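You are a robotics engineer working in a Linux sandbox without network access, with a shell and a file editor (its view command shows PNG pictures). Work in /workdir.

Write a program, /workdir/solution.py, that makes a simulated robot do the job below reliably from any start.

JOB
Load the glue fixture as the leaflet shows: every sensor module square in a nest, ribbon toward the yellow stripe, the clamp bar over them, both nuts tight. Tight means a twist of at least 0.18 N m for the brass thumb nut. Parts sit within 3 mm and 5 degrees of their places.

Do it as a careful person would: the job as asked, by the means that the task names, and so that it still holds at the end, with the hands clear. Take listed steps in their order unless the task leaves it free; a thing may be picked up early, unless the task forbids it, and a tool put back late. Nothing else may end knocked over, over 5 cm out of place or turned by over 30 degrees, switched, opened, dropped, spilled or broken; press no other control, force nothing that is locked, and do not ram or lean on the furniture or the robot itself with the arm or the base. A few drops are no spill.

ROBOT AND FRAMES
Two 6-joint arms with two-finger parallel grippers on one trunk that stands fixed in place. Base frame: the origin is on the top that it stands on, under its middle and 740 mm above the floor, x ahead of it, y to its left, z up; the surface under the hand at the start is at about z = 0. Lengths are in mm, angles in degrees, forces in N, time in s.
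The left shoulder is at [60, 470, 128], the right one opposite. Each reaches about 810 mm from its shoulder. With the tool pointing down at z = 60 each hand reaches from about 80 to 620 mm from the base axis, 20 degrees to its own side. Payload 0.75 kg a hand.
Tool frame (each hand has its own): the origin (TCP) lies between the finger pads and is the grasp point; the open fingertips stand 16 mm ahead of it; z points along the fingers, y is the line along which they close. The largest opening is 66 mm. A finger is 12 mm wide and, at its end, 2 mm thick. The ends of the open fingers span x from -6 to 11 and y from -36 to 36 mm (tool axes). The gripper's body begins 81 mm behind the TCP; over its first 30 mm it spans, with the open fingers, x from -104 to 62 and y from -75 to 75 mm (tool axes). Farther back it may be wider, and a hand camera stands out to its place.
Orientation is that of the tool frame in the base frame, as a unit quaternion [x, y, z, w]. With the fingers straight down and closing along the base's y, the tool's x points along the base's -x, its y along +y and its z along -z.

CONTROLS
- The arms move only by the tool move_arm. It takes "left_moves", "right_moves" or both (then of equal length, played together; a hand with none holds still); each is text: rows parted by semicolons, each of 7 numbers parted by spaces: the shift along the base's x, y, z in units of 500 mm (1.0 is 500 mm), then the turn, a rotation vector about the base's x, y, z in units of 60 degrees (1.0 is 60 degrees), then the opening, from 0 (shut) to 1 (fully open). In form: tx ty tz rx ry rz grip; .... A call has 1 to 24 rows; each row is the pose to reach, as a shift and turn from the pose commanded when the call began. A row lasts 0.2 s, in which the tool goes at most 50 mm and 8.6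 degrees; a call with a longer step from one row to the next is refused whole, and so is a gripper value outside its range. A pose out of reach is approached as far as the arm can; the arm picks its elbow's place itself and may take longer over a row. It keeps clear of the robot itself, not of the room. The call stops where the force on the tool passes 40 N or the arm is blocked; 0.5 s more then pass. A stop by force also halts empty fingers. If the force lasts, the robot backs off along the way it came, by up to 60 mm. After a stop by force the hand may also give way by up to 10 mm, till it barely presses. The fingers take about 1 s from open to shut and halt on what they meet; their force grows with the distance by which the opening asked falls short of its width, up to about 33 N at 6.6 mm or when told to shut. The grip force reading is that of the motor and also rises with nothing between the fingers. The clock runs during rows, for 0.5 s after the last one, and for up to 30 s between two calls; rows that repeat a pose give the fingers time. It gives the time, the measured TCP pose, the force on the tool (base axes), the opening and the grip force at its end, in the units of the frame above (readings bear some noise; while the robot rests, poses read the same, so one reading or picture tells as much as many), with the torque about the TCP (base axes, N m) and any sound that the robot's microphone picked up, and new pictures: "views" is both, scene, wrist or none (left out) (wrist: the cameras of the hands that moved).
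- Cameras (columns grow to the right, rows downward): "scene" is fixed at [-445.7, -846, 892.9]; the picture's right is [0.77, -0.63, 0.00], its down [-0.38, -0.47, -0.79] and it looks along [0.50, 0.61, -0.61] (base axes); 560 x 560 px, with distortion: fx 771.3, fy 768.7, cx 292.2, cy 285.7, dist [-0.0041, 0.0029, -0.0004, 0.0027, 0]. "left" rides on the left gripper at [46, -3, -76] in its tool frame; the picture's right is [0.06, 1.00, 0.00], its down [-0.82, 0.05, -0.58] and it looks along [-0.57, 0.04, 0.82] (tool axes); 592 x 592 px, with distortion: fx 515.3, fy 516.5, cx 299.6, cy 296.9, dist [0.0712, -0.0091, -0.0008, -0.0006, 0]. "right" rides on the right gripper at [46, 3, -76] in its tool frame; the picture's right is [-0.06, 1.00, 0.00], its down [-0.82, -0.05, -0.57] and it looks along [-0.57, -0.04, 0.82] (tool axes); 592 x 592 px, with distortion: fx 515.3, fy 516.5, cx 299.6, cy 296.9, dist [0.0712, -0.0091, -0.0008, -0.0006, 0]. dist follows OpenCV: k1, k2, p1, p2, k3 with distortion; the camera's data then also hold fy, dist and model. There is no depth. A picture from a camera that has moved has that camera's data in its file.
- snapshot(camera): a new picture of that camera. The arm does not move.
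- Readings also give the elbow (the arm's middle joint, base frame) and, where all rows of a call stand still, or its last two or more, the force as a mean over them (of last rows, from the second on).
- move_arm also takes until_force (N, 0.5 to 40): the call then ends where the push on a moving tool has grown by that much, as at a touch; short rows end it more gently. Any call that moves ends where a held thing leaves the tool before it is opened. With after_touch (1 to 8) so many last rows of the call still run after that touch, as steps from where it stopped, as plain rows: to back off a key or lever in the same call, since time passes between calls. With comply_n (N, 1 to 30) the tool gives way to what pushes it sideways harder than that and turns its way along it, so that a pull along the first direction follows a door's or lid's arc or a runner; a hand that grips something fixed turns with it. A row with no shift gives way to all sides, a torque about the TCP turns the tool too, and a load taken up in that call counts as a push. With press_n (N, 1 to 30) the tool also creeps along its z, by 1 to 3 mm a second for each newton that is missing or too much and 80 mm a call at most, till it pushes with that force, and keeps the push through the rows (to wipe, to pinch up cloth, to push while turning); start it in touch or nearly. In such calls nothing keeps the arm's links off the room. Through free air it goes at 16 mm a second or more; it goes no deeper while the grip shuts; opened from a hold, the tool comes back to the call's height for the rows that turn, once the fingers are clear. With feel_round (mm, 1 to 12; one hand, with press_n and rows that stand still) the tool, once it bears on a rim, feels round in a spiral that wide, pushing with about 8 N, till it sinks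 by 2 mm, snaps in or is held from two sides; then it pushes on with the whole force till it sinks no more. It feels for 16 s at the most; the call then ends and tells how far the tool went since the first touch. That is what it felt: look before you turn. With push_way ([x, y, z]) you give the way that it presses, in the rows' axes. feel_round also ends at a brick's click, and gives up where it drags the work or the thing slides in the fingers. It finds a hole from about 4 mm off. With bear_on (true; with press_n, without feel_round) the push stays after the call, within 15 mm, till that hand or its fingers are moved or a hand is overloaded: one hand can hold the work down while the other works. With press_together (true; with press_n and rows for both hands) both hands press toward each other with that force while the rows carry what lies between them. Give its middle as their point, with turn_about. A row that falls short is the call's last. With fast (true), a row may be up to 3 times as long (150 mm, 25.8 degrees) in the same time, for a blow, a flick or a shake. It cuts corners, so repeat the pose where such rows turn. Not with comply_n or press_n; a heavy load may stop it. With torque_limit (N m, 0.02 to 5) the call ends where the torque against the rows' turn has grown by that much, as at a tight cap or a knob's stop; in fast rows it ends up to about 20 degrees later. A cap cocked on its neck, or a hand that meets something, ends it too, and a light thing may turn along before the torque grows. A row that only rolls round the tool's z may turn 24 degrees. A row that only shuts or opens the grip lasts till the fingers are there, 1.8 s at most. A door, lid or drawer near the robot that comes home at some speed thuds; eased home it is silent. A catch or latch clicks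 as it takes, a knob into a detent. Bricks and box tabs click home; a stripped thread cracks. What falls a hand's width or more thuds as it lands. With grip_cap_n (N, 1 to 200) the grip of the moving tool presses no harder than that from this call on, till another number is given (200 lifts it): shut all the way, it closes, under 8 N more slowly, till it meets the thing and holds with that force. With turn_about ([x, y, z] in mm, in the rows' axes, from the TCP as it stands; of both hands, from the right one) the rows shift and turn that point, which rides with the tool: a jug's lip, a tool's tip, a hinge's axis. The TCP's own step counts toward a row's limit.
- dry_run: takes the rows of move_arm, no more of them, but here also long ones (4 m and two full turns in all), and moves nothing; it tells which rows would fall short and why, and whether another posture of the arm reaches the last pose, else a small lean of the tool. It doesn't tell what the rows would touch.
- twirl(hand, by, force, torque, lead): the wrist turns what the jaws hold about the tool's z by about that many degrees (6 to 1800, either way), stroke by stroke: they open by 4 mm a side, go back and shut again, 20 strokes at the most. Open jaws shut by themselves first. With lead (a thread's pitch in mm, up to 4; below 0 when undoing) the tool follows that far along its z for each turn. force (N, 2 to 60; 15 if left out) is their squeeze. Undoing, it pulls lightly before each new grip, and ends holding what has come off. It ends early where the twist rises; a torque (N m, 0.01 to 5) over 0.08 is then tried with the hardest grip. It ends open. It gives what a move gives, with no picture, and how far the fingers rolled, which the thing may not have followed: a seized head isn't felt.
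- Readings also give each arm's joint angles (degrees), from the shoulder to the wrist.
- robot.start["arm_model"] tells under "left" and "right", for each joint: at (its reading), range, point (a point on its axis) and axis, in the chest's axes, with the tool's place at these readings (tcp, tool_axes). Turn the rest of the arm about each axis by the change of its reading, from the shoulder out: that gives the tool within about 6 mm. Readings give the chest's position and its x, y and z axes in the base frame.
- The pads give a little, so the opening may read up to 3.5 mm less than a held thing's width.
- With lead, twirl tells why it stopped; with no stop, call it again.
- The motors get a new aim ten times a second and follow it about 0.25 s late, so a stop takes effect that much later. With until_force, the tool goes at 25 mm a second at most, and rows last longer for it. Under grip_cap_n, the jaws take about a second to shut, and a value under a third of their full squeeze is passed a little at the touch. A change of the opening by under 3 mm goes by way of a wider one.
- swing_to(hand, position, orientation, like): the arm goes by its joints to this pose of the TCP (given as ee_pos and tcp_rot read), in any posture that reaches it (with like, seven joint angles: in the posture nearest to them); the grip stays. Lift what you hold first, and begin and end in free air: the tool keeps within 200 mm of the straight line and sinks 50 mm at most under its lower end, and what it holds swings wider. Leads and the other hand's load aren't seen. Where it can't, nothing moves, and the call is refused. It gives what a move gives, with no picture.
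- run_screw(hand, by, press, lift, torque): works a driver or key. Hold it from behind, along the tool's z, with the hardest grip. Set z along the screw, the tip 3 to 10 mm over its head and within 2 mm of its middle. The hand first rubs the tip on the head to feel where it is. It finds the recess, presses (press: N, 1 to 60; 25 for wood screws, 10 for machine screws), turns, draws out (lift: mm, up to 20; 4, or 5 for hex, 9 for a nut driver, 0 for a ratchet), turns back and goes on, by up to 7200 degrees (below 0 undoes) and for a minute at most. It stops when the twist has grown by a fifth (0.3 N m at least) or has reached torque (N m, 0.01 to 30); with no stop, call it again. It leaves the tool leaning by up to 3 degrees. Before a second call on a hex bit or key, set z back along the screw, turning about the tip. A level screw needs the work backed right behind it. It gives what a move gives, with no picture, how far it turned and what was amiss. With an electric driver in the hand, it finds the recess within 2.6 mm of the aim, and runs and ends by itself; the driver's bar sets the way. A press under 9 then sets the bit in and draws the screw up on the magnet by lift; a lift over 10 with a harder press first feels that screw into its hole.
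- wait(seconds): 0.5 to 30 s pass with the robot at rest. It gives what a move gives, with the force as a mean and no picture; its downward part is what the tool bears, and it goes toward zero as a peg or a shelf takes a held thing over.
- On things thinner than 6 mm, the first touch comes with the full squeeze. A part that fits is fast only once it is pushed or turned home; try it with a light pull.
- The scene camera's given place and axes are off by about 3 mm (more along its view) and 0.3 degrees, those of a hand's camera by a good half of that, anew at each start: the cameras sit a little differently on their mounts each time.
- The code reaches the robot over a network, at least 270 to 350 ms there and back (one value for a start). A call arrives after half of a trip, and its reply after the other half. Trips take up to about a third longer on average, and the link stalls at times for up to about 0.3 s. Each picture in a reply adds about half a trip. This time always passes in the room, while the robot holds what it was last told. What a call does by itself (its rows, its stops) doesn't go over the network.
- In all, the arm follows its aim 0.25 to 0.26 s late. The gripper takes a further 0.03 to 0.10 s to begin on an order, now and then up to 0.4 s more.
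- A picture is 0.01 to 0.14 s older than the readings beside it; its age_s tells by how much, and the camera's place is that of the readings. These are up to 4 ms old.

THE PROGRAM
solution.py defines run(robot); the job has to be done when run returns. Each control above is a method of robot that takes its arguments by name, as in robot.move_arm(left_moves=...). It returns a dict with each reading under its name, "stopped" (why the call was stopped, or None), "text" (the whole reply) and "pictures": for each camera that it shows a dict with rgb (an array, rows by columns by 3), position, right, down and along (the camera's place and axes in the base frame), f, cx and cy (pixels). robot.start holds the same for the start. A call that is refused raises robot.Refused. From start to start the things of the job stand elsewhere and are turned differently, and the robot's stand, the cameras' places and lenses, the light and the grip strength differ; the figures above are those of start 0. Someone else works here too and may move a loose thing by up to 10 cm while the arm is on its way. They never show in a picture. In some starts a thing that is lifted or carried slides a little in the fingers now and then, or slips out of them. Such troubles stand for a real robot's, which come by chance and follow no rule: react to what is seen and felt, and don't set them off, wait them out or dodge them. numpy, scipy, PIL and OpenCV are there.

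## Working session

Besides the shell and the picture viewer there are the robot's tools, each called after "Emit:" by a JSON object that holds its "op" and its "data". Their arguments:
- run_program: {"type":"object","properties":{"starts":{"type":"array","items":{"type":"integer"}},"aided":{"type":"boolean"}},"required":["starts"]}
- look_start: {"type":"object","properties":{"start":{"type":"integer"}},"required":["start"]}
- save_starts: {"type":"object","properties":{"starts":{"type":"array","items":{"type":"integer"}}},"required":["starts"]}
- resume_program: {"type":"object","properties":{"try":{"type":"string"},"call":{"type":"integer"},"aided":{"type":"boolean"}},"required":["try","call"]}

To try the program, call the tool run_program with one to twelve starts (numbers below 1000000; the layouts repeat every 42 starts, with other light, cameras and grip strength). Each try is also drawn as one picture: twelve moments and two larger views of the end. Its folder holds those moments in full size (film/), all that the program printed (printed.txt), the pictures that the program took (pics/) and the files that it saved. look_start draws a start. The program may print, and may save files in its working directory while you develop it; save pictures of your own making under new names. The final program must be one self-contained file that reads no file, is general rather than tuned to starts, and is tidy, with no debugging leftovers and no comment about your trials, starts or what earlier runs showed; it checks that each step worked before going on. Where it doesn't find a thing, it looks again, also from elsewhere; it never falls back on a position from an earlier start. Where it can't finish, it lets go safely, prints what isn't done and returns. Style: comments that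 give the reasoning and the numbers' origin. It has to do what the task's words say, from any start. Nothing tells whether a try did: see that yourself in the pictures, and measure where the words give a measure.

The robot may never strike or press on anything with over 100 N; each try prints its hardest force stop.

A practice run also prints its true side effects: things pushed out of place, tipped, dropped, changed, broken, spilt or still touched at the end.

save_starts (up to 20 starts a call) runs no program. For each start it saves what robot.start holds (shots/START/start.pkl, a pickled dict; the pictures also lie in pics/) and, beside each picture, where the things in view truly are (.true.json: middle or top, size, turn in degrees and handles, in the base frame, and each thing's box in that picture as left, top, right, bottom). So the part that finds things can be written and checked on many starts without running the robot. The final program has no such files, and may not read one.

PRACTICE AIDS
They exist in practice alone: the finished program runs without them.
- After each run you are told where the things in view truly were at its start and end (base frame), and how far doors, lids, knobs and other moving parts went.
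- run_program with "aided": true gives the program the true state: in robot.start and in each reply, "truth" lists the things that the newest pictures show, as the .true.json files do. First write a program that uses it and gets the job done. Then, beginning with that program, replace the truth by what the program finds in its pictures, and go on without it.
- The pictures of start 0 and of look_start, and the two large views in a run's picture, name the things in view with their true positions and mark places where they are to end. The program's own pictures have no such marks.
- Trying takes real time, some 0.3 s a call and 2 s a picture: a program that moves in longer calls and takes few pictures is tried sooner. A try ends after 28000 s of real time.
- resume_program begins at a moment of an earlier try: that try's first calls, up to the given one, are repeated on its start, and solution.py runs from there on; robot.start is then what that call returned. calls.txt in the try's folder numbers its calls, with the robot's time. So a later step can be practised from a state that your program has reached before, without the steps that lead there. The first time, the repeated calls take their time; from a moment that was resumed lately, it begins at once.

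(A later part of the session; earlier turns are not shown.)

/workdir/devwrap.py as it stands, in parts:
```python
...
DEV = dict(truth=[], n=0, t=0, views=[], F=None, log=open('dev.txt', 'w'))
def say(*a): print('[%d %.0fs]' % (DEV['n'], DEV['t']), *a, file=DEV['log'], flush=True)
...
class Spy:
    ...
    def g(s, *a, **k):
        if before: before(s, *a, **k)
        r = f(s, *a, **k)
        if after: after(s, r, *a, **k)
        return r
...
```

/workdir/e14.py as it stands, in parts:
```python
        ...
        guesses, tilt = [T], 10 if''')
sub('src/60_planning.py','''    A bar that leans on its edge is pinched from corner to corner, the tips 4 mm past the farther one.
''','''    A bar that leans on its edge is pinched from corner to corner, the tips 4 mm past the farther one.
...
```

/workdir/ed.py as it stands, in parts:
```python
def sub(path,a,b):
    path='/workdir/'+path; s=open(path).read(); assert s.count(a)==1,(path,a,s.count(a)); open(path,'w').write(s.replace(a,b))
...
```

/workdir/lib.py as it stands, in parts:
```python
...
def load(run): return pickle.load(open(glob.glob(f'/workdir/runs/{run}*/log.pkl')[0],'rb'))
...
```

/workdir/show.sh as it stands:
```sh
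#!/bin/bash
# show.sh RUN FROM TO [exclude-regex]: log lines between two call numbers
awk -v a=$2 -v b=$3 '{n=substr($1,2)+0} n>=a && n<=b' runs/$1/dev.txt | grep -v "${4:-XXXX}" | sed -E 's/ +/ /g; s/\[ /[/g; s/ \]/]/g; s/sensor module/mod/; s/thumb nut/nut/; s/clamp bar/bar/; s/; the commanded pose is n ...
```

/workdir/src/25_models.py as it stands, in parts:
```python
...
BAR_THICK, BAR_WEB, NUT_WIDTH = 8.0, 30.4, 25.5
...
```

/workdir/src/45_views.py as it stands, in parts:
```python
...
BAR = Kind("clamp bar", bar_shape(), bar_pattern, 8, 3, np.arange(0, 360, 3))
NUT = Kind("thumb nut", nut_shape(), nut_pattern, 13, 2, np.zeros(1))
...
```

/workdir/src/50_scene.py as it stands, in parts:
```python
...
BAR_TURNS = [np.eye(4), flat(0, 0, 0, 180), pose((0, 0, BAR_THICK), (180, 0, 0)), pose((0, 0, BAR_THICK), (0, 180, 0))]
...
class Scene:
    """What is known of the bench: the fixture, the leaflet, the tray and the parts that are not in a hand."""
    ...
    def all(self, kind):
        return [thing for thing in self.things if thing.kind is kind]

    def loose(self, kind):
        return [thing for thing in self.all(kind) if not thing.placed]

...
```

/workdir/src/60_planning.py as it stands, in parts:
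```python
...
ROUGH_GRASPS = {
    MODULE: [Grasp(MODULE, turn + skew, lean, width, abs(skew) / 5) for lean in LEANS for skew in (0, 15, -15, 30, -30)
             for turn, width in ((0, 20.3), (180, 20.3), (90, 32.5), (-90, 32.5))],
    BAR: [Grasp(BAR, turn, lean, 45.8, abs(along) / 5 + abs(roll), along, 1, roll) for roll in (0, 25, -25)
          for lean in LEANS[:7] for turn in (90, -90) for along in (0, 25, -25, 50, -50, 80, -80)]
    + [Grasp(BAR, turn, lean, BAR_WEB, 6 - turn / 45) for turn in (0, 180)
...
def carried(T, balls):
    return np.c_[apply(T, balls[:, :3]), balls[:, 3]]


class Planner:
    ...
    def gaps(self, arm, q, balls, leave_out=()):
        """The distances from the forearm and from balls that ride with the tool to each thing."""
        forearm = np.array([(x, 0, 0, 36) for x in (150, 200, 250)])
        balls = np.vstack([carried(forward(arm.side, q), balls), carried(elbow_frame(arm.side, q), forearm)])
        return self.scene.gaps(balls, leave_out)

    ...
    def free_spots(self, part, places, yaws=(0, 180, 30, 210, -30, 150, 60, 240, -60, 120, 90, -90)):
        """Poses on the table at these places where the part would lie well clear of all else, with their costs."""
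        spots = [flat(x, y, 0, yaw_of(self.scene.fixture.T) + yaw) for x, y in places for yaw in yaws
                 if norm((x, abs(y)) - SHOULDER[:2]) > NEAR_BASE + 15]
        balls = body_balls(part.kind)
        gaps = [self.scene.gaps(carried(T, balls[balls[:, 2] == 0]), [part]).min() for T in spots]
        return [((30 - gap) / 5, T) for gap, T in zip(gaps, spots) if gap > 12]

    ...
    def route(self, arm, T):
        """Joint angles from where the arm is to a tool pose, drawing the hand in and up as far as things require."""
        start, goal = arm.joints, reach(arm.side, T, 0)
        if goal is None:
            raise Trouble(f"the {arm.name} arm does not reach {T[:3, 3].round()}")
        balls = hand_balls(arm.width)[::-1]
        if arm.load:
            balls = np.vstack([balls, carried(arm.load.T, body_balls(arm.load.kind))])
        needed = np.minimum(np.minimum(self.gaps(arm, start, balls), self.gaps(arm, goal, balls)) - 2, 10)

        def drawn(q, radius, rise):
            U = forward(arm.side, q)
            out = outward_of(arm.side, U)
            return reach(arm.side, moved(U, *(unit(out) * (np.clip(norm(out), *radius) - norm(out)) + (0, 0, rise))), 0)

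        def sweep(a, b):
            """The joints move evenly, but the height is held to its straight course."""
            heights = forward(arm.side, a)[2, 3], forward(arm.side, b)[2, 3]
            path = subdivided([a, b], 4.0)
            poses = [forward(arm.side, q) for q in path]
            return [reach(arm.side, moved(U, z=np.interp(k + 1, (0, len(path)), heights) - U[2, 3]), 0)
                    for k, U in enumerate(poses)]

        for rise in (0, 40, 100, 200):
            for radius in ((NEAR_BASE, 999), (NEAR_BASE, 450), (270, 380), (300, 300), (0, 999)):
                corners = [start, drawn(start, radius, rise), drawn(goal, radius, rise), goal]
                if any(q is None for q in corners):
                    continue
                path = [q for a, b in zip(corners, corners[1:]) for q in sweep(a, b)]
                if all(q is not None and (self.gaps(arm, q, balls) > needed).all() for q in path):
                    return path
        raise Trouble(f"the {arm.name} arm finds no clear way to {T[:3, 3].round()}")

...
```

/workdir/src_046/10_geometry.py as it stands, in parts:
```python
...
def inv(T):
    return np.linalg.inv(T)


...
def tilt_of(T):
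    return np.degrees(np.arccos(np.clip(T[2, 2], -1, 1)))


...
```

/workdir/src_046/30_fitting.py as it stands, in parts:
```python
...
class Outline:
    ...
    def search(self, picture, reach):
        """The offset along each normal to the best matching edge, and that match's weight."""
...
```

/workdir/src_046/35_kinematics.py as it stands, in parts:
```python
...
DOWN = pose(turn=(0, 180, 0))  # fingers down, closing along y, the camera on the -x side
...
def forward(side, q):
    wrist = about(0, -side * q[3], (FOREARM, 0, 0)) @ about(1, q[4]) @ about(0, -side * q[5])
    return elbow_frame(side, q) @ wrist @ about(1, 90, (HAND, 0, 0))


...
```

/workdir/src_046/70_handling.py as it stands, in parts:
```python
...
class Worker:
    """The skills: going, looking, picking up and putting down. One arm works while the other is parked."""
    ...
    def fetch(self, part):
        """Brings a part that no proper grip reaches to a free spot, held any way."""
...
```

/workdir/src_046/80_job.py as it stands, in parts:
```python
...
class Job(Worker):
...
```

```bash
cd /workdir && cat > e15.py <<'EOF'
from ed import sub
sub('src/60_planning.py','''        needed = np.minimum(np.minimum(self.gaps(arm, start, balls), self.gaps(arm, goal, balls)) - 2, 10)

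''','''
        def room(q):
            return np.r_[self.gaps(arm, q, balls), carried(forward(arm.side, q), balls)[:, 2].min()]

''')
sub('src/60_planning.py','''        for rise in (0, 40, 100, 200):
''','''        needed = np.minimum(np.minimum(room(start), room(goal)) - 2, 10)
        for rise in (0, 40, 100, 200):
''')
sub('src/60_planning.py','(self.gaps(arm, q, balls) > needed).all()','(room(q) > needed).all()')
sub('src/60_planning.py','if gap > 12]','if gap > 16]')
EOF
python e15.py; cat > flipper.py <<'EOF'

# web grip upright, then turn the bar on its back by pretending that it lies so, then let the program right it
FL = BAR_TURNS[2]
_undone2 = Job.undone
Job.undone = lambda s: [k for k in _undone2(s) if k is not NUT]
_fit_part, _step, _set_down = Scene.fit_part, Job.step, Worker.set_down
def fit_part(s, view, kind, T, leave_out, expected=False):
    if kind is BAR and DEV.get('stage') == 1:
        s.upset = False
        p = _fit_part(s, view, kind, T @ FL if tilt_of(T) > 90 else T, leave_out, expected)
        if p: p.T = p.T @ FL
        return p
    return _fit_part(s, view, kind, T, leave_out, expected)
Scene.fit_part = fit_part
def step(s, kind, doubtful):
    if kind is BAR and 'stage' not in DEV:
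        DEV['stage'] = 0; s.search(BAR); keep = ROUGH_GRASPS[BAR]; ROUGH_GRASPS[BAR] = [g for g in keep if g.width == BAR_WEB]
        try: return s.fetch(s.scene.loose(BAR)[0])
        finally: ROUGH_GRASPS[BAR] = keep
    if kind is BAR and DEV['stage'] == 0:
        s.search(BAR); DEV['stage'] = 1; say('PRETEND'); b = s.scene.loose(BAR)[0]; b.T = b.T @ FL
    return _step(s, kind, doubtful)
Job.step = step
def set_down(s, arm, T):
    if arm.load.kind is BAR and 45 < tilt_of(T) < 100:
        say('FLIP', tilt_of(T), tilt_of(T @ inv(arm.load.T) @ DOWN))
        if DEV.get('stage') == 1: DEV['stage'] = 2; s.scene.upset = True
    return _set_down(s, arm, T)
Worker.set_down = set_down
EOF
sed -n 70,120p devwrap.py; cat a.txt; ./mk.sh skipmod.py flipper.py
```

```text
_print = print
def print(*a, **k):
    if 'file' not in k: say('TROUBLE', *a)
    _print(*a, **k)
def _survey(s, r):
    DEV['loud'] = True
    for t in s.scene.things[1:]: say('  ', t.kind.name, six(t.T), t.worth)
    say('offsets', s.arms[0].offsets, s.arms[1].offsets)
wrap_method(Job, 'survey', _survey)
def state_of(job):
    return dict(n=DEV['n'], F=DEV['F'], things=[(t.kind.name, t.T, t.worth, t.placed) for t in job.scene.things], cov=job.scene.calibration.covariance,
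                arms=[dict({k: getattr(a, k) for k in ('facing', 'offsets', 'lead', 'push', 'opening', 'bench', 'mount')}, load=a.load and (a.load.kind.name, a.load.T)) for a in job.arms])
def checkpoint(job, *a): DEV.setdefault('states', {})[DEV['n']] = state_of(job)
wrap_method(Job, 'advance', None, checkpoint)
wrap_method(Worker, 'insert', None, checkpoint)
RESUME = None
def restore(robot):
    K = {k.name: k for k in (FIXTURE, MODULE, BAR, NUT, TRAY, LEAFLET, STAND)}
    st = RESUME; DEV['n'] = st['n']; DEV['F'] = st['F']; DEV['loud'] = True
    robot.start = dict(robot.wait(seconds=0.5)); robot.start['pictures'] = {h: robot.snapshot(camera=h)['pictures'][h] for h in ('left', 'right')}
    if st['F'] is None: DEV['F'] = None
    job = DEV['job'] = Job(robot); S = job.scene; S.things = []
    for n, T, c, p in st['things']:
        S.things.append(Thing(K[n], T, c)); S.things[-1].placed = p
    S.fixture = S.all(FIXTURE)[0]; S.calibration = Calibration(job.arms, S.fixture); S.calibration.covariance = st['cov']
    for a, d in zip(job.arms, st['arms']):
        a.__dict__.update(d); a.load = d['load'] and Thing(K[d['load'][0]], d['load'][1])
    return job
_init = Job.__init__
def _job_init(s, robot): DEV['job'] = s; _init(s, robot)
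Job.__init__ = _job_init
_run = run
def dev_main(robot):
    if not RESUME: return _run(robot)
    job = restore(robot)
    job.work()
    job.withdraw()
wrap_method(Worker, 'fetch', None, lambda s, part: say('FETCH', part.kind.name, six(part.T)))
wrap_method(Worker, 'wring', lambda s, r, *a: say('  WRUNG %.2f' % r, DEV['r'][a[0].name + '_grasp_force']))
wrap_method(Job, 'review', None, lambda s, kind: say('REVIEW'))
wrap_method(Job, 'seated', lambda s, r, part, slot, view: say('  SEATED', r, part.kind.name))
wrap_method(Job, 'withdraw', lambda s, r: say('END', [(t.kind.name[-3:], bool(t.placed)) for t in s.scene.things if t.kind in SLOTS], 'real %.0f s' % (time.time() - T0), 'cpu %.0f' % time.process_time()))
T0 = time.time()
def run(robot):
    m = [t['centre'] for t in robot.start.get('truth', []) if t['name'] == 'sensor module' and t['centre'][2] > 25]
    if m: DEV['F'] = round((m[0][0] - 10) / 50) * 50 + 10, round((m[0][1] + 30) / 50) * 50
    try: dev_main(Spy(robot))
    except Exception: say(traceback.format_exc()); print(traceback.format_exc()[-600:])
    for v in DEV['views']: v['pic']['rgb'] = cv2.imencode('.png', np.asarray(v['pic']['rgb']))[1]
    pickle.dump(dict(views=DEV['views'], states=DEV.get('states'), calls=DEV.get('calls'), start={k: v for k, v in robot.start.items() if k != 'pictures'}), open('log.pkl', 'wb'))
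[260.11  52.44   0.     0.     0.     0.26]
295 True False [] 2s
295 True True ['at [319.5  54.3  16.5] tilt 154 dir -180 yaw -180 w13.6'] 4s
300 True False [] 2s
300 True True ['at [318.9  54.7  15.9] tilt 154 dir -179 yaw -180 w15.3'] 4s
303 False False [] 1s
303 False True ['at [296.6  61.4  23.7] tilt 126 dir 0 yaw 21 w10.6'] 10s
309 False False [] 2s
309 False True ['at [333.1 103.9  46.9] tilt 134 dir 7 yaw 169 w6.6'] 12s
314 False False [] 1s
```

Emit:
{"op": "run_program", "data": {"starts": [62,66,67,68], "aided": true}}

```text
start 62: the program ran to its end; ended at 510 s after 219 calls; force stops 0; side effects: none; picture: runs/047_start62/film.png
truly, at the start (base frame, mm): sensor module middle [261.0, 377.0, 14.0], turned -10.0 degrees; sensor module middle [400.0, 270.0, 14.0], turned 111.0 degrees; sensor module middle [298.0, 179.0, 14.0], turned 172.0 degrees; sensor module middle [212.0, -76.0, 33.0], turned -81.0 degrees; clamp bar middle [357.0, -367.0, 4.0], turned -46.0 degrees; brass thumb nut middle [167.0, -300.0, 8.0], turned 167.0 degrees; brass thumb nut middle [57.0, -314.0, 8.0], turned 164.0 degrees; leaflet middle [469.0, 2.0, 133.0], turned -82.0 degrees; blue carrier tray middle [210.0, 235.0, 4.0], turned -90.0 degrees
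truly, at the end (base frame, mm): sensor module middle [261.0, 377.0, 14.0], turned -10.0 degrees; sensor module middle [298.0, 179.0, 14.0], turned 172.0 degrees; sensor module middle [210.0, -125.0, 30.0], turned 0.0 degrees; clamp bar middle [209.0, -50.0, 32.0], turned -90.0 degrees; brass thumb nut middle [167.0, -300.0, 8.0], turned 167.0 degrees; brass thumb nut middle [57.0, -314.0, 8.0], turned 164.0 degrees; blue carrier tray middle [210.0, 235.0, 4.0], turned -90.0 degrees
Trying anew: the clamp bar lies otherwise than it seemed
Trying anew: the clamp bar lies otherwise than it seemed
Trying anew: the clamp bar lies otherwise than it seemed
Trying anew: the clamp bar lies otherwise than it seemed

start 66: the program ran to its end; ended at 1143 s after 564 calls; force stops 0; side effects: none; picture: runs/047_start66/film.png
truly, at the start (base frame, mm): sensor module middle [313.0, 281.0, 14.0], turned 123.0 degrees; sensor module middle [127.0, 358.0, 14.0], turned -34.0 degrees; sensor module middle [257.0, 102.0, 14.0], turned 95.0 degrees; sensor module middle [162.0, -76.0, 33.0], turned -81.0 degrees; clamp bar middle [201.0, -351.0, 4.0], turned -100.0 degrees; brass thumb nut middle [-26.0, -299.0, 8.0], turned 88.0 degrees; brass thumb nut middle [264.0, -86.0, 8.0], turned 115.0 degrees; leaflet middle [444.0, 4.0, 133.0], turned -88.0 degrees; blue carrier tray middle [160.0, 235.0, 4.0], turned -90.0 degrees
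truly, at the end (base frame, mm): sensor module middle [313.0, 281.0, 14.0], turned 123.0 degrees; sensor module middle [127.0, 358.0, 14.0], turned -34.0 degrees; sensor module middle [257.0, 102.0, 14.0], turned 95.0 degrees; sensor module middle [161.0, -125.0, 30.0], turned 0.0 degrees; clamp bar middle [159.0, -51.0, 32.0], turned -90.0 degrees; brass thumb nut middle [-26.0, -299.0, 8.0], turned 88.0 degrees; brass thumb nut middle [264.0, -86.0, 8.0], turned 115.0 degrees; blue carrier tray middle [160.0, 235.0, 4.0], turned -90.0 degrees
Trying anew: the clamp bar lies otherwise than it seemed
Trying anew: the clamp bar is not where it was
Trying anew: the clamp bar does not go in
Trying anew: the right hand has met something
Trying anew: the right hand has met something
Trying anew: the clamp bar does not go in
Trying anew: the clamp bar does not go in
Trying anew: the clamp bar lies otherwise than it seemed

start 67: the program ran to its end; ended at 423 s after 187 calls; force stops 0; side effects: none; picture: runs/047_start67/film.png
truly, at the start (base frame, mm): sensor module middle [366.0, 347.0, 14.0], turned -150.0 degrees; sensor module middle [319.0, 130.0, 14.0], turned -14.0 degrees; sensor module middle [321.0, 1.0, 14.0], turned 46.0 degrees; sensor module middle [212.0, -126.0, 33.0], turned -81.0 degrees; clamp bar middle [323.0, -257.0, 4.0], turned -87.0 degrees; brass thumb nut middle [448.0, -449.0, 8.0], turned -76.0 degrees; brass thumb nut middle [23.0, -287.0, 8.0], turned 14.0 degrees; leaflet middle [498.0, -170.0, 133.0], turned -82.0 degrees; blue carrier tray middle [210.0, 185.0, 4.0], turned -90.0 degrees
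truly, at the end (base frame, mm): sensor module middle [366.0, 347.0, 14.0], turned -150.0 degrees; sensor module middle [319.0, 130.0, 14.0], turned -14.0 degrees; sensor module middle [321.0, 1.0, 14.0], turned 46.0 degrees; sensor module middle [211.0, -174.0, 30.0], turned 0.0 degrees; clamp bar middle [210.0, -100.0, 32.0], turned -90.0 degrees; brass thumb nut middle [448.0, -449.0, 8.0], turned -76.0 degrees; brass thumb nut middle [23.0, -287.0, 8.0], turned 14.0 degrees; leaflet middle [498.0, -170.0, 133.0], turned -82.0 degrees; blue carrier tray middle [210.0, 185.0, 4.0], turned -90.0 degrees
Trying anew: the right hand has met something
Trying anew: the clamp bar lies otherwise than it seemed
Trying anew: the clamp bar is not where it was

start 68: the program ran to its end; ended at 573 s after 234 calls; force stops 0; side effects: none; picture: runs/047_start68/film.png
truly, at the start (base frame, mm): sensor module middle [390.0, 121.0, 14.0], turned 136.0 degrees; sensor module middle [388.0, 10.0, 14.0], turned 155.0 degrees; sensor module middle [186.0, 102.0, 14.0], turned -57.0 degrees; sensor module middle [259.0, -83.0, 32.0], turned -83.0 degrees; clamp bar middle [244.0, -474.0, 4.0], turned -75.0 degrees; brass thumb nut middle [362.0, -306.0, 8.0], turned 41.0 degrees; brass thumb nut middle [51.0, -129.0, 8.0], turned -97.0 degrees; blue carrier tray middle [260.0, 235.0, 4.0], turned -90.0 degrees; leaflet middle [559.0, -138.0, 133.0], turned -91.0 degrees
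truly, at the end (base frame, mm): sensor module middle [390.0, 121.0, 14.0], turned 136.0 degrees; sensor module middle [388.0, 10.0, 14.0], turned 155.0 degrees; sensor module middle [186.0, 102.0, 14.0], turned -57.0 degrees; sensor module middle [259.0, -126.0, 30.0], turned 0.0 degrees; clamp bar middle [259.0, -51.0, 32.0], turned -90.0 degrees; brass thumb nut middle [362.0, -306.0, 8.0], turned 41.0 degrees; brass thumb nut middle [51.0, -129.0, 8.0], turned -97.0 degrees; blue carrier tray middle [260.0, 235.0, 4.0], turned -90.0 degrees; leaflet middle [559.0, -138.0, 133.0], turned -91.0 degrees
Trying anew: the clamp bar lies otherwise than it seemed
Trying anew: the clamp bar lies otherwise than it seemed
Trying anew: no hand can get at the clamp bar
Trying anew: the clamp bar lies otherwise than it seemed
Trying anew: the clamp bar is not where it was
Trying anew: the clamp bar is not where it was
Trying anew: the clamp bar is not where it was
```

```bash
cd /workdir; cat ev.sh; for r in 62 66 67 68; do echo "== $r"; grep -E "PRETEND|FLIP|FETCH|SET DOWN|TROUBLE|INSERT|PICK|END|SEATED" runs/047_start$r/dev.txt | cut -c1-150; done
```

```text
#!/bin/bash
# ev.sh RUNPREFIX [regex]: key events of each start
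for d in runs/$1*; do echo "== $d"; grep -E "${2:-TROUBLE|FETCH|SET DOWN|SEARCH|END|Error|left the|force on}" $d/dev.txt | sed -E 's/ +/ /g; s/\[ /[/g; s/ \]/]/g; s/sensor module/mod/; s/thumb nut/nut/; s/clamp bar/bar/; s/; the commanded pose is now the measured one//; s/Trying anew: //' | cut -c1-${W:-140} | head -${N:-14}; done
== 62
[35 97s] PICK right sensor module [210.8 -76.   18.5   1.5  -0.9 -81.4] lean 0 width 20.3
[46 145s] INSERT [  0. -75.  16.   0.   0.   0.] q [ 69.6  19.7  97.6  -0.2  62.6 -28.4]
[67 180s]   SEATED True sensor module
[68 182s] FETCH clamp bar [ 355.5 -364.8    1.9   -0.2   -0.1   43.7]
[79 207s] SET DOWN [ 370.  -360.     0.    -0.    -0.  -150.4]
[93 237s] PRETEND
[95 242s]   SEATED True sensor module
[95 242s] FETCH clamp bar [ 369.8 -359.5    9.6   45.8 -174.1   -0. ]
[107 267s] FLIP 69.99999999989426 68.54544975214922
[107 267s] SET DOWN [ 371.8 -363.3   21.7  -36.9  -63.   -52.5]
[121 300s] TROUBLE Trying anew: the clamp bar lies otherwise than it seemed
[124 308s]   SEATED True sensor module
[124 308s] FETCH clamp bar [ 373.  -361.    23.5   87.6  -56.3   86.6]
[134 328s] FLIP 69.99999999989545 67.97230629338551
[134 328s] SET DOWN [ 371.8 -363.3   22.4  -37.2  -62.8  -52.4]
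[149 363s] TROUBLE Trying anew: the clamp bar lies otherwise than it seemed
[152 371s]   SEATED True sensor module
[152 371s] FETCH clamp bar [ 377.6 -367.9   22.8  -50.5  -79.9  -49.9]
[162 392s] FLIP 69.99999999989535 68.01996461303393
[162 392s] SET DOWN [ 371.8 -363.3   22.5  -37.3  -62.8  -52.5]
[175 417s] TROUBLE Trying anew: the clamp bar lies otherwise than it seemed
[178 427s]   SEATED True sensor module
[178 427s] FETCH clamp bar [ 347.8 -373.5    3.7  153.   -81.1   14.6]
[180 434s] TROUBLE Trying anew: the clamp bar lies otherwise than it seemed
[182 442s]   SEATED True sensor module
[182 442s] PICK right clamp bar [ 387.1 -385.6    1.5    0.     0.   -58.7] lean 0 width 45.8
[195 466s] INSERT [ 0.  0. 28.  0.  0.  0.] q [ 14.7   8.8 119.4  -0.2  52.1 -16.4]
[217 503s]   SEATED True clamp bar
[219 509s] END [('ule', False), ('ule', False), ('ule', False), ('nut', False), ('nut', False), ('ule', True), ('bar', True)] real 454 s cpu 65
== 66
[34 98s] PICK right sensor module [165.9 -73.5  19.5  -0.8   0.2 -81.6] lean 0 width 20.3
[49 154s] INSERT [  0. -75.  16.   0.   0.   0.] q [ 75.3  17.9 100.3   0.2  61.2 -23. ]
[70 190s]   SEATED True sensor module
[71 192s] FETCH clamp bar [ 200.6 -345.7   -0.7   -0.7   -0.8  -10.5]
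[92 212s] SET DOWN [ 250.  -320.     0.    -0.    -0.  -120.8]
[105 242s] PRETEND
[107 246s]   SEATED True sensor module
[107 246s] FETCH clamp bar [ 250.6 -320.8    9.    86.9 -157.6   -0. ]
[117 266s] FLIP 74.99999999988775 63.08537387884776
[117 266s] SET DOWN [ 289.9 -323.9   24.1  -56.7   59.3   75.1]
[131 296s] TROUBLE Trying anew: the clamp bar lies otherwise than it seemed
[134 305s]   SEATED True sensor module
[134 305s] FETCH clamp bar [ 289.3 -326.    24.3   66.4   71.5  -65.9]
[146 334s] FLIP 74.99999999988972 62.14791520484443
[146 334s] SET DOWN [ 289.9 -323.9   22.1  -57.6   58.4   75.1]
[159 366s] TROUBLE Trying anew: the clamp bar is not where it was
[162 379s]   SEATED True sensor module
[162 379s] PICK right clamp bar [ 340.  -351.7    1.9   -0.2    0.5   93.9] lean 0 width 45.8
[173 400s] INSERT [ 0.  0. 28.  0.  0.  0.] q [  23.4    2.9  128.    -0.    49.3 -159.9]
[253 544s] TROUBLE Trying anew: the clamp bar does not go in
[254 545s] SET DOWN [ 170.  -240.     0.    -0.    -0.   -90.8]
[264 567s] TROUBLE Trying anew: the right hand has met something
[265 568s] SET DOWN [ 170.  -240.     0.    -0.    -0.   -90.8]
[275 588s] TROUBLE Trying anew: the right hand has met something
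[276 589s] SET DOWN [ 170.  -240.     0.     0.     0.    89.2]
[292 626s]   SEATED True sensor module
[292 626s] PICK right clamp bar [ 170.2 -240.7   -0.6    0.     0.    88.9] lean -12 width 45.8
[303 647s] INSERT [ 0.  0. 28.  0.  0.  0.] q [  56.3   -1.1  134.2   12.8   53.9 -131. ]
[388 798s] TROUBLE Trying anew: the clamp bar does not go in
[389 800s] SET DOWN [ 170.  -240.     0.    -0.    -0.   -90.8]
[405 834s]   SEATED True sensor module
[405 834s] PICK right clamp bar [ 170.1 -237.4   -1.5   -0.    -0.   -90.2] lean 12 width 45.8
[417 857s] INSERT [ 0.  0. 28.  0.  0.  0.] q [ 55.9   0.3 132.7  11.7  54.6  48.5]
[483 977s] TROUBLE Trying anew: the clamp bar does not go in
[484 978s] SET DOWN [ 170.  -240.     0.    -0.    -0.   -90.8]
[500 1012s]   SEATED True sensor module
[500 1012s] PICK right clamp bar [ 171.1 -239.9   -0.6   -0.    -0.   -91.1] lean 0 width 45.8
[502 1018s] TROUBLE Trying anew: the clamp bar lies otherwise than it seemed
[504 1026s]   SEATED True sensor module
[504 1026s] PICK right clamp bar [ 221.  -240.4   -0.6   -0.    -0.   -91.1] lean 0 width 45.8
[515 1047s] INSERT [ 0.  0. 28.  0.  0.  0.] q [  55.4   -0.8  132.8    0.2   48.2 -123.9]
[561 1134s]   SEATED True clamp bar
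[564 1143s] END [('ule', False), ('ule', False), ('ule', False), ('nut', False), ('nut', False), ('ule', True), ('bar', True)] real 1173 s cpu 91
== 67
[34 96s] PICK right sensor module [ 214.3 -125.    19.5    1.7    0.1  -81.1] lean 0 width 20.3
[47 150s] INSERT [  0. -75.  16.   0.   0.   0.] q [ 65.8  11.3 110.   -0.3  58.6 147.1]
[72 190s]   SEATED True sensor module
[73 192s] FETCH clamp bar [ 326.8 -254.8    4.8   -0.4   -0.5    2.6]
[84 214s] SET DOWN [ 330.  -280.     0.     0.     0.    -0.2]
[97 238s] PRETEND
[99 244s]   SEATED True sensor module
[99 244s] FETCH clamp bar [ 331.8 -278.8    8.3  180.    -0.6   -0. ]
[110 266s] FLIP 74.99999999988587 63.922751716035826
[110 266s] SET DOWN [ 326.1 -279.9   23.4    0.9   75.    -0.1]
[121 292s] TROUBLE Trying anew: the right hand has met something
[122 293s] FLIP 74.99999999988009 66.28305835423599
[122 293s] SET DOWN [ 326.1 -280.    23.2    0.8   75.    -0.1]
[134 315s] TROUBLE Trying anew: the clamp bar lies otherwise than it seemed
[138 326s]   SEATED True sensor module
[138 326s] PICK right clamp bar [ 261.1 -320.2   17.5   -1.3   13.1   -9.8] lean 0 width 45.8
[140 330s] TROUBLE Trying anew: the clamp bar is not where it was
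[142 339s]   SEATED True sensor module
[142 339s] PICK right clamp bar [ 363.9 -275.4   -0.2   -1.7    0.  -179.6] lean 0 width 45.8
[154 361s] INSERT [ 0.  0. 28.  0.  0.  0.] q [ 32.2  11.6 115.4  -0.1  53.3 122.3]
[185 417s]   SEATED True clamp bar
[187 423s] END [('ule', False), ('ule', False), ('ule', False), ('nut', False), ('nut', False), ('ule', True), ('bar', True)] real 375 s cpu 57
== 68
[34 99s] PICK right sensor module [257.9 -83.3  18.1  -7.8  -8.  -83.7] lean 0 width 20.3
[45 148s] INSERT [  0. -75.  16.   0.   0.   0.] q [ 65.3  27.9  84.8  -4.3  76.2 -29.2]
[66 185s]   SEATED True sensor module
[67 187s] FETCH clamp bar [ 240.9 -475.4    2.6   -0.7   -0.3   14.6]
[85 213s] SET DOWN [ 290.  -400.     0.     0.     0.    -0.6]
[100 244s] PRETEND
[102 249s]   SEATED True sensor module
[102 249s] FETCH clamp bar [ 287.6 -401.6    8.6  180.    -0.2   -0. ]
[112 270s] FLIP 69.99999999989475 68.30937663274916
[112 270s] SET DOWN [ 329.9 -403.8   22.6  -55.1  -53.7  -78.1]
[126 302s] TROUBLE Trying anew: the clamp bar lies otherwise than it seemed
[129 312s]   SEATED True sensor module
[129 312s] FETCH clamp bar [ 352.2 -365.3   -3.5  146.6  -81.8   11.4]
[131 320s] TROUBLE Trying anew: the clamp bar lies otherwise than it seemed
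[133 328s]   SEATED True sensor module
[133 328s] FETCH clamp bar [ 267.5 -409.3   14.1   73.4  -60.8   66.9]
[135 333s] TROUBLE Trying anew: no hand can get at the clamp bar
[137 338s]   SEATED True sensor module
[137 338s] FETCH clamp bar [ 267.4 -408.5   14.    74.1  -61.6   66.4]
[141 347s] TROUBLE Trying anew: the clamp bar lies otherwise than it seemed
[144 358s]   SEATED True sensor module
[144 358s] FETCH clamp bar [ 277.8 -395.2   35.6  -14.3 -170.5  -41.2]
[147 364s] TROUBLE Trying anew: the clamp bar is not where it was
[151 382s]   SEATED True sensor module
[151 382s] FETCH clamp bar [ 327.7 -428.5    8.6  130.7 -123.7   -0.9]
[156 394s] TROUBLE Trying anew: the clamp bar is not where it was
[161 416s]   SEATED True sensor module
[161 416s] FETCH clamp bar [ 308.  -382.6   10.2  130.9 -121.9   -0.2]
[171 438s] FLIP 69.99999999989485 68.26047591335232
[171 438s] SET DOWN [ 330.  -403.8   22.2  -54.4  -54.4  -78.1]
[185 470s] TROUBLE Trying anew: the clamp bar is not where it was
[191 492s]   SEATED True sensor module
[191 492s] PICK right clamp bar [ 326.9 -429.1    0.5   -0.3    0.3  -93.1] lean 0 width 45.8
[202 513s] INSERT [ 0.  0. 28.  0.  0.  0.] q [  8.   -1.5 133.7   0.4  47.7  11.5]
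[232 566s]   SEATED True clamp bar
[234 573s] END [('ule', False), ('ule', False), ('ule', False), ('nut', False), ('nut', False), ('ule', True), ('bar', True)] real 529 s cpu 88
```

```bash
cd /workdir && W=190 ./show.sh 047_start66 159 215 | head -70 | cut -c1-190; echo; W=190 ./show.sh 047_start62 103 124 | grep -v "fixture" | head -40
```

```text
[159 366s] bar 0.21/83 moved [-4.2 1.3 -8.8 7.6 19.9 -4.2] at [128.4 -287.4 25. -67.6 73.7 58.5] true [129. -305. 0.] yaw 94 tilt 0
[159 366s] bar 0.09/34 moved [9.9 1.3 -19.9 -19.7 -2.2 -12.8] at [131. -299.5 27.5 -69. -54.9 -98.5] true [129. -305. 0.] yaw 94 tilt 0
[159 366s] bar 0.15/99 moved [-8.6 2. 13. 5.8 11.3 4.7] at [131.7 -284.9 30.4 95.9 81.9 -56.2] true [129. -305. 0.] yaw 94 tilt 0
[159 366s] bar 0.05/37 moved [-1.8 -1.5 1. -3.7 3.2 1.3] at [131.3 -270.5 23.5 74.6 -81. 60.6] true [129. -305. 0.] yaw 94 tilt 0
[159 366s] bar 0.21/83 moved [-4.2 1.3 -8.8 7.6 19.9 -4.2] at [128.4 -287.4 25. -67.6 73.7 58.5] true [129. -305. 0.] yaw 94 tilt 0
[159 366s] bar 0.23/91 moved [-0.8 0.6 -5.5 -1.9 -1.8 0.4] at [127. -292.7 26.2 -67.7 71.8 61.1] true [129. -305. 0.] yaw 94 tilt 0
[159 366s] bar 0.32/148 moved [-63.1 -1.9 39.4 -9.1 2.7 -59.2] at [130.5 -337. 40.3 -8.2 -4.3 29.5] true [129. -305. 0.] yaw 94 tilt 0
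[159 366s] bar 0.35/145 moved [-8.7 217.6 -1.8 0.6 7.2 9.5] at [66. -240.3 20. -9.8 3.6 38.4] true [129. -305. 0.] yaw 94 tilt 0
[159 366s] bar 0.36/142 moved [-1. 5.8 -0. 0. -0. 0.3] at [61.6 -236.5 19.3 -9.8 3.6 38.7] true [129. -305. 0.] yaw 94 tilt 0
[159 366s] bar 0.39/142 moved [1. -6.6 -0. 0. 0. 0.4] at [61.1 -235.9 19.2 -4.6 -12.6 -140.6] true [129. -305. 0.] yaw 94 tilt 0
[159 366s] bar 0.33/132 moved [27. -1.6 -0.3 0.9 1.9 -29.5] at [86.2 -221. 24.9 143.3 96.8 -6.5] true [129. -305. 0.] yaw 94 tilt 0
[159 366s] bar 0.36/70 moved [-27.4 1.1 0.2 -0.4 -0.5 -30.1] at [86.8 -221.3 24.4 98.1 -143.7 12.] true [129. -305. 0.] yaw 94 tilt 0
[159 366s] bar 0.36/142 moved [-1. 5.8 -0. 0. -0. 0.3] at [61.6 -236.5 19.3 -9.8 3.6 38.7] true [129. -305. 0.] yaw 94 tilt 0
[159 366s] bar 0.37/146 moved [-0. 0.4 0. -0. 0. 0.2] at [61.4 -236.2 19.3 -9.8 3.6 38.9] true [129. -305. 0.] yaw 94 tilt 0
[159 366s] bar 0.87/374 moved [-5.9 5.4 1.9 0.2 0.5 0.9] at [179.5 -303.9 1.9 -0.2 0.5 94.7] true [129. -305. 0.] yaw 94 tilt 0
[159 366s] bar 0.74/330 moved [27.8 -0.8 2.8 -0.2 -16.6 0.8] at [181.8 -269.9 5.2 115. 121.1 -16.4] true [129. -305. 0.] yaw 94 tilt 0
[159 366s] bar 0.72/119 moved [4.4 0.5 0.6 -0.4 -1.5 -1.5] at [184.3 -302. 7.4 -132.4 120.8 2.1] true [129. -305. 0.] yaw 94 tilt 0
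[159 366s] bar 0.87/374 moved [-5.9 5.4 1.9 0.2 0.5 0.9] at [179.5 -303.9 1.9 -0.2 0.5 94.7] true [129. -305. 0.] yaw 94 tilt 0
[159 366s] bar 0.87/374 moved [-0. 0. 0. 0. 0. 0.] at [179.5 -303.9 1.9 -0.3 0.5 94.7] true [129. -305. 0.] yaw 94 tilt 0
[159 366s] TROUBLE Trying anew: the bar is not where it was
[160 373s] SEARCH [array([290.6, -324.9, 23.4])]
[160 373s] REVIEW
[162 379s] fixture 0.92/954 [2. -5.9 -0. -0.8 -0. -0.4]
[162 379s] mod 0.81/116 moved [-0.1 0.6 1. 0.6 1.6 0.7] at [-0.1 -74.4 17. 0.6 1.6 0.7] true [0. -75. 16.5] yaw 0 tilt 0
[162 379s] SEATED True mod
[162 379s] PICK right bar [340. -351.7 1.9 -0.2 0.5 93.9] lean 0 width 45.8
[164 385s] bar 0.73/415 moved [2.1 -0.8 -2.3 -0.2 -0.3 -0.5] at [180.1 -301.8 -0.4 -0.2 0.1 94.2] true [129. -305. 0.] yaw 94 tilt 0
[164 385s] bar 0.24/155 moved [1.9 4.6 5.6 2.5 23.3 -0.3] at [184.3 -305.4 7.5 18.9 16.7 -84.4] true [129. -305. 0.] yaw 94 tilt 0
[164 385s] bar 0.66/215 moved [-3.5 3. 4.5 -0.4 33. 0.4] at [182.7 -307.2 5.5 -104.3 -112.4 -30.6] true [129. -305. 0.] yaw 94 tilt 0
[164 385s] bar 0.63/203 moved [3.7 -2.8 2.1 0.4 -35. 0.4] at [182.6 -307.4 7.8 -111.9 103.9 34.7] true [129. -305. 0.] yaw 94 tilt 0
[164 385s] bar 0.73/415 moved [2.1 -0.8 -2.3 -0.2 -0.2 -0.5] at [180.1 -301.8 -0.4 -0.2 0.1 94.2] true [129. -305. 0.] yaw 94 tilt 0
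[164 385s] bar 0.73/414 moved [0. 0. -0. 0. -0.1 0.] at [180.1 -301.8 -0.4 -0.2 0.1 94.2] true [129. -305. 0.] yaw 94 tilt 0
[166 388s] bar 0.75/560 moved [-0.3 0.1 0. -0. 0.4 -0.] at [180. -302.2 -0.4 -0.3 0.3 94.2] true [129. -305. 0.] yaw 94 tilt 0
[166 388s] bar 0.27/196 moved [5.3 2.3 3.4 0. 2.3 0.] at [182.7 -307. 3. 1.8 1.8 -85.8] true [129. -305. 0.] yaw 94 tilt 0
[166 388s] bar 0.60/253 moved [-5.4 -0.1 5.3 -0.1 24.7 -0.] at [180.4 -307.2 2.3 -109.1 -117.4 -23.9] true [129. -305. 0.] yaw 94 tilt 0
[166 388s] bar 0.61/250 moved [6. 0.6 3. 0.1 -28.7 -0.] at [179.9 -307.8 4.6 -115.6 107.4 29.5] true [129. -305. 0.] yaw 94 tilt 0
[166 388s] bar 0.75/560 moved [-0.3 0.1 0. -0. 0.3 -0.] at [180. -302.2 -0.4 -0.3 0.3 94.2] true [129. -305. 0.] yaw 94 tilt 0
[166 388s] bar 0.76/555 moved [0. -0. 0. -0. -0.2 -0.] at [180. -302.2 -0.3 -0.1 0.1 94.2] true [129. -305. 0.] yaw 94 tilt 0
[167 391s] slow [-0.1 0.1 0.6 -0.2 0. -0.1]
[168 392s] slow [0.1 0.1 0.1 -0.2 -0.3 0.1]
[169 394s] slow [0.3 -0.4 0.5 0.1 -0.1 0.]
[169 394s] nudge from [0.4 -0.2 0.2 -0. -0.4 0.1]
[170 396s] settled [-0.3 -0. 0.4 0.3 -0.1 0.3]
[171 398s] opening 0 -> 45.6
[173 400s] bar 0.67/547 moved [-0.1 -0.3 -0. -0.2 0.2 -0.] at [179.2 -302.7 10.5 -0.3 -0. 94.4] true [128. -306. 11.] yaw 95 tilt 0
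[173 400s] INSERT [0. 0. 28. 0. 0. 0.] q [23.4 2.9 128. -0. 49.3 -159.9]
[176 408s] bar 0.79/653 moved [-0. -0.3 -0. -0.1 -0.2 -0.] at [0.6 -1.2 115.3 -0.4 -0.3 -0.1] true [-1. 48. 115.] yaw 0 tilt 1
[176 408s] fixture 0.99/218 [0.3 0.2 0.7 -0.1 0.5 -0.2]
[178 412s] bar 0.76/554 moved [0.1 -0. 0.1 -0.1 -0.2 0.] at [-0.3 0. 65.8 -0.5 -0.3 0.1] true [-1. 50. 66.] yaw 0 tilt 1
[178 412s] fixture 0.97/398 [0.3 -0.3 -0.2 -0.1 -0.4 0.]
[178 412s] off_slot [0.5 38.8] rel [-0.3 0.2 38. -0.4 -0.1 0.1] tips [-0. 0.5 2.1]
[180 414s] bar 0.74/543 moved [0. -0.1 0. -0.1 -0.2 0.] at [0.3 -1. 55.3 -0.2 -0.1 -0.1] true [0. 49. 55.] yaw 0 tilt 0
[180 414s] fixture 0.92/400 [-0. 0.2 0. 0. 0.2 -0.]
[180 414s] off_slot [1.3 27.8] rel [0.2 -1.2 27.3 -0.3 -0.2 -0.1] tips [-0. 0.5 2.1]
[181 417s] slow [-0.2 -0.6 -0.1 -0.1 -0. -0.]
[182 418s] slow [-0.2 0.3 -0.8 0.1 -0. 0.]
[182 418s] nudge from [-0.4 -0.3 -1.1 -0. -0. -0.]
[187 426s] settled [-1.1 -1.1 -0.6 -0.4 0.2 0.]
[188 428s] bar 0.73/526 moved [-0. 0. -0. -0.1 0.3 -0.] at [1.2 1.2 46.9 0.3 0.1 -0.] true [1. 51. 47.] yaw 0 tilt 0
[188 428s] fixture 0.92/334 [-0. -0.1 -0. 0. 0.1 -0.]
[188 428s] off_slot [1.7 19.5] rel [1.1 1.2 18.9 0.3 0. -0.] tips [-0. 0.5 2.1]
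[188 428s] nudge from [-1.2 -1.1 -0.5 -0.3 -0. 0.]
[192 435s] settled [-0.1 0.3 -0.5 0.1 -0.4 0.]
[193 436s] bar 0.73/511 moved [-0. -0. -0. -0.1 -0. -0.] at [-0. -0.1 47.2 -0.1 0.4 -0.1] true [0. 50. 47.] yaw 0 tilt 0
[193 436s] fixture 0.94/323 [0.3 0. -0.1 0. 0.1 0.]
[193 436s] off_slot [0.4 19.5] rel [-0.3 -0.1 19.3 -0.1 0.4 -0.1] tips [-0. 0.5 2.1]
[194 439s] pushed [-0.4 -1.5 -3.1 -0.6 0.2 0.]
[195 440s] bar 0.72/513 moved [0. -0. -0. -0.2 0. -0.] at [0.3 1.6 43.3 0.4 0.2 -0.1] true [0. 51. 44.] yaw 0 tilt 0
[195 440s] fixture 0.93/309 [-0.1 -0.2 0.1 -0. 0.2 -0.]
[195 440s] off_slot [1.8 16.1] rel [0.4 1.8 15.3 0.4 0.2 -0.1] tips [-0. 0.5 2.1]

[103 261s] slow [-0.7 0.7 0.5 0.1 -0.2 0.2]
[103 261s] nudge from [-0.7 0.2 0.2 0.3 -0.3 -0.]
[106 266s] settled [0.3 0.2 0.6 0.4 -0.4 -0.4]
[107 267s] opening 0 -> 30.1
[107 267s] PUT ASIDE
[107 267s] FLIP 69.99999999989426 68.54544975214922
[107 267s] SET DOWN [371.8 -363.3 21.7 -36.9 -63. -52.5]
[112 285s] bar 0.91/155 moved [-0.6 -0. 0.6 0.2 1.3 0.2] at [168.9 -314.2 116. -36.6 -62.7 -51.4] true [163. -310. 112.] yaw 121 tilt 107
[114 288s] bar 0.87/148 moved [0. -0. 0. -0. -0.1 -0.] at [166. -314. 35.8 -36.7 -63.1 -51.5] true [163. -309. 33.] yaw 121 tilt 107
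[115 291s] slow [1.3 0.4 1.3 0.1 -0.3 -0.3]
[116 292s] pushed [-1.2 0.2 -0.7 -0.1 0.4 0.3]
[117 294s] pushed [-1. 0.2 -3. -0.1 0.1 0.5]
[119 297s] opening 42 -> 42.3
[121 300s] bar 0.81/270 moved [3.7 0.6 -5.1 -4.4 -20.1 -0.8] at [171.4 -318.8 23.5 -50.5 -79.4 -50.5] true [168. -313. 19.] yaw 115 tilt 90
[121 300s] bar 0.62/194 moved [1.8 -0.6 -6.4 4.1 -6.5 -1.8] at [171.2 -318.2 17.9 -62.7 39.9 101.3] true [168. -313. 19.] yaw 115 tilt 90
[121 300s] bar 0.83/438 moved [0.9 -1.2 5.5 -4.4 19.3 0.9] at [168. -311.5 23.5 87.9 -56.1 86.8] true [168. -313. 19.] yaw 115 tilt 90
[121 300s] bar 0.35/176 moved [1.9 1.5 10.7 4.4 -12.8 1.1] at [170.2 -314.8 19. 54.5 85.5 -48.] true [168. -313. 19.] yaw 115 tilt 90
[121 300s] bar 0.83/438 moved [0.9 -1.2 5.5 -4.4 19.3 0.9] at [168. -311.5 23.5 87.9 -56.1 86.8] true [168. -313. 19.] yaw 115 tilt 90
[121 300s] bar 0.83/438 moved [-0. -0. -0. 0. 0. -0.] at [168. -311.5 23.5 87.9 -56. 86.9] true [168. -313. 19.] yaw 115 tilt 90
[121 300s] TROUBLE Trying anew: the bar lies otherwise than it seemed
[122 302s] REVIEW
[124 308s] mod 0.79/132 moved [0.3 1.2 0.5 2.7 0.7 -0.2] at [0.3 -73.8 16.5 2.7 0.7 -0.2] true [0. -75. 16.5] yaw 0 tilt 0
[124 308s] SEATED True mod
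[124 308s] FETCH bar [373. -361. 23.5 87.6 -56.3 86.6]
```

```bash
cd /workdir && ls runs/047_start62/pics | grep png | awk -F_ '$1>=100 && $1<=200' | tr '\n' ' '; echo; ls runs/047_start66/pics | grep png | awk -F_ '$1>=110 && $1<=260' | tr '\n' ' '
```

```text
105_right.png 107_right.png 115_right.png 118_right.png 122_right.png 124_right.png 138_right.png 140_right.png 148_right.png 152_right.png 155_right.png 157_right.png 169_right.png 171_right.png 180_right.png 183_right.png 185_right.png 188_right.png 197_right.png 200_right.png 
117_right.png 119_right.png 127_right.png 131_right.png 133_right.png 135_right.png 147_right.png 149_right.png 158_right.png 161_right.png 165_right.png 167_right.png 180_right.png 182_right.png 190_right.png 193_right.png 196_right.png 198_right.png 205_right.png 209_right.png 211_right.png 213_right.png 221_right.png 227_right.png 229_right.png 231_right.png 233_right.png 235_right.png 239_right.png 244_right.png 253_right.png 255_right.png 258_right.png 
```

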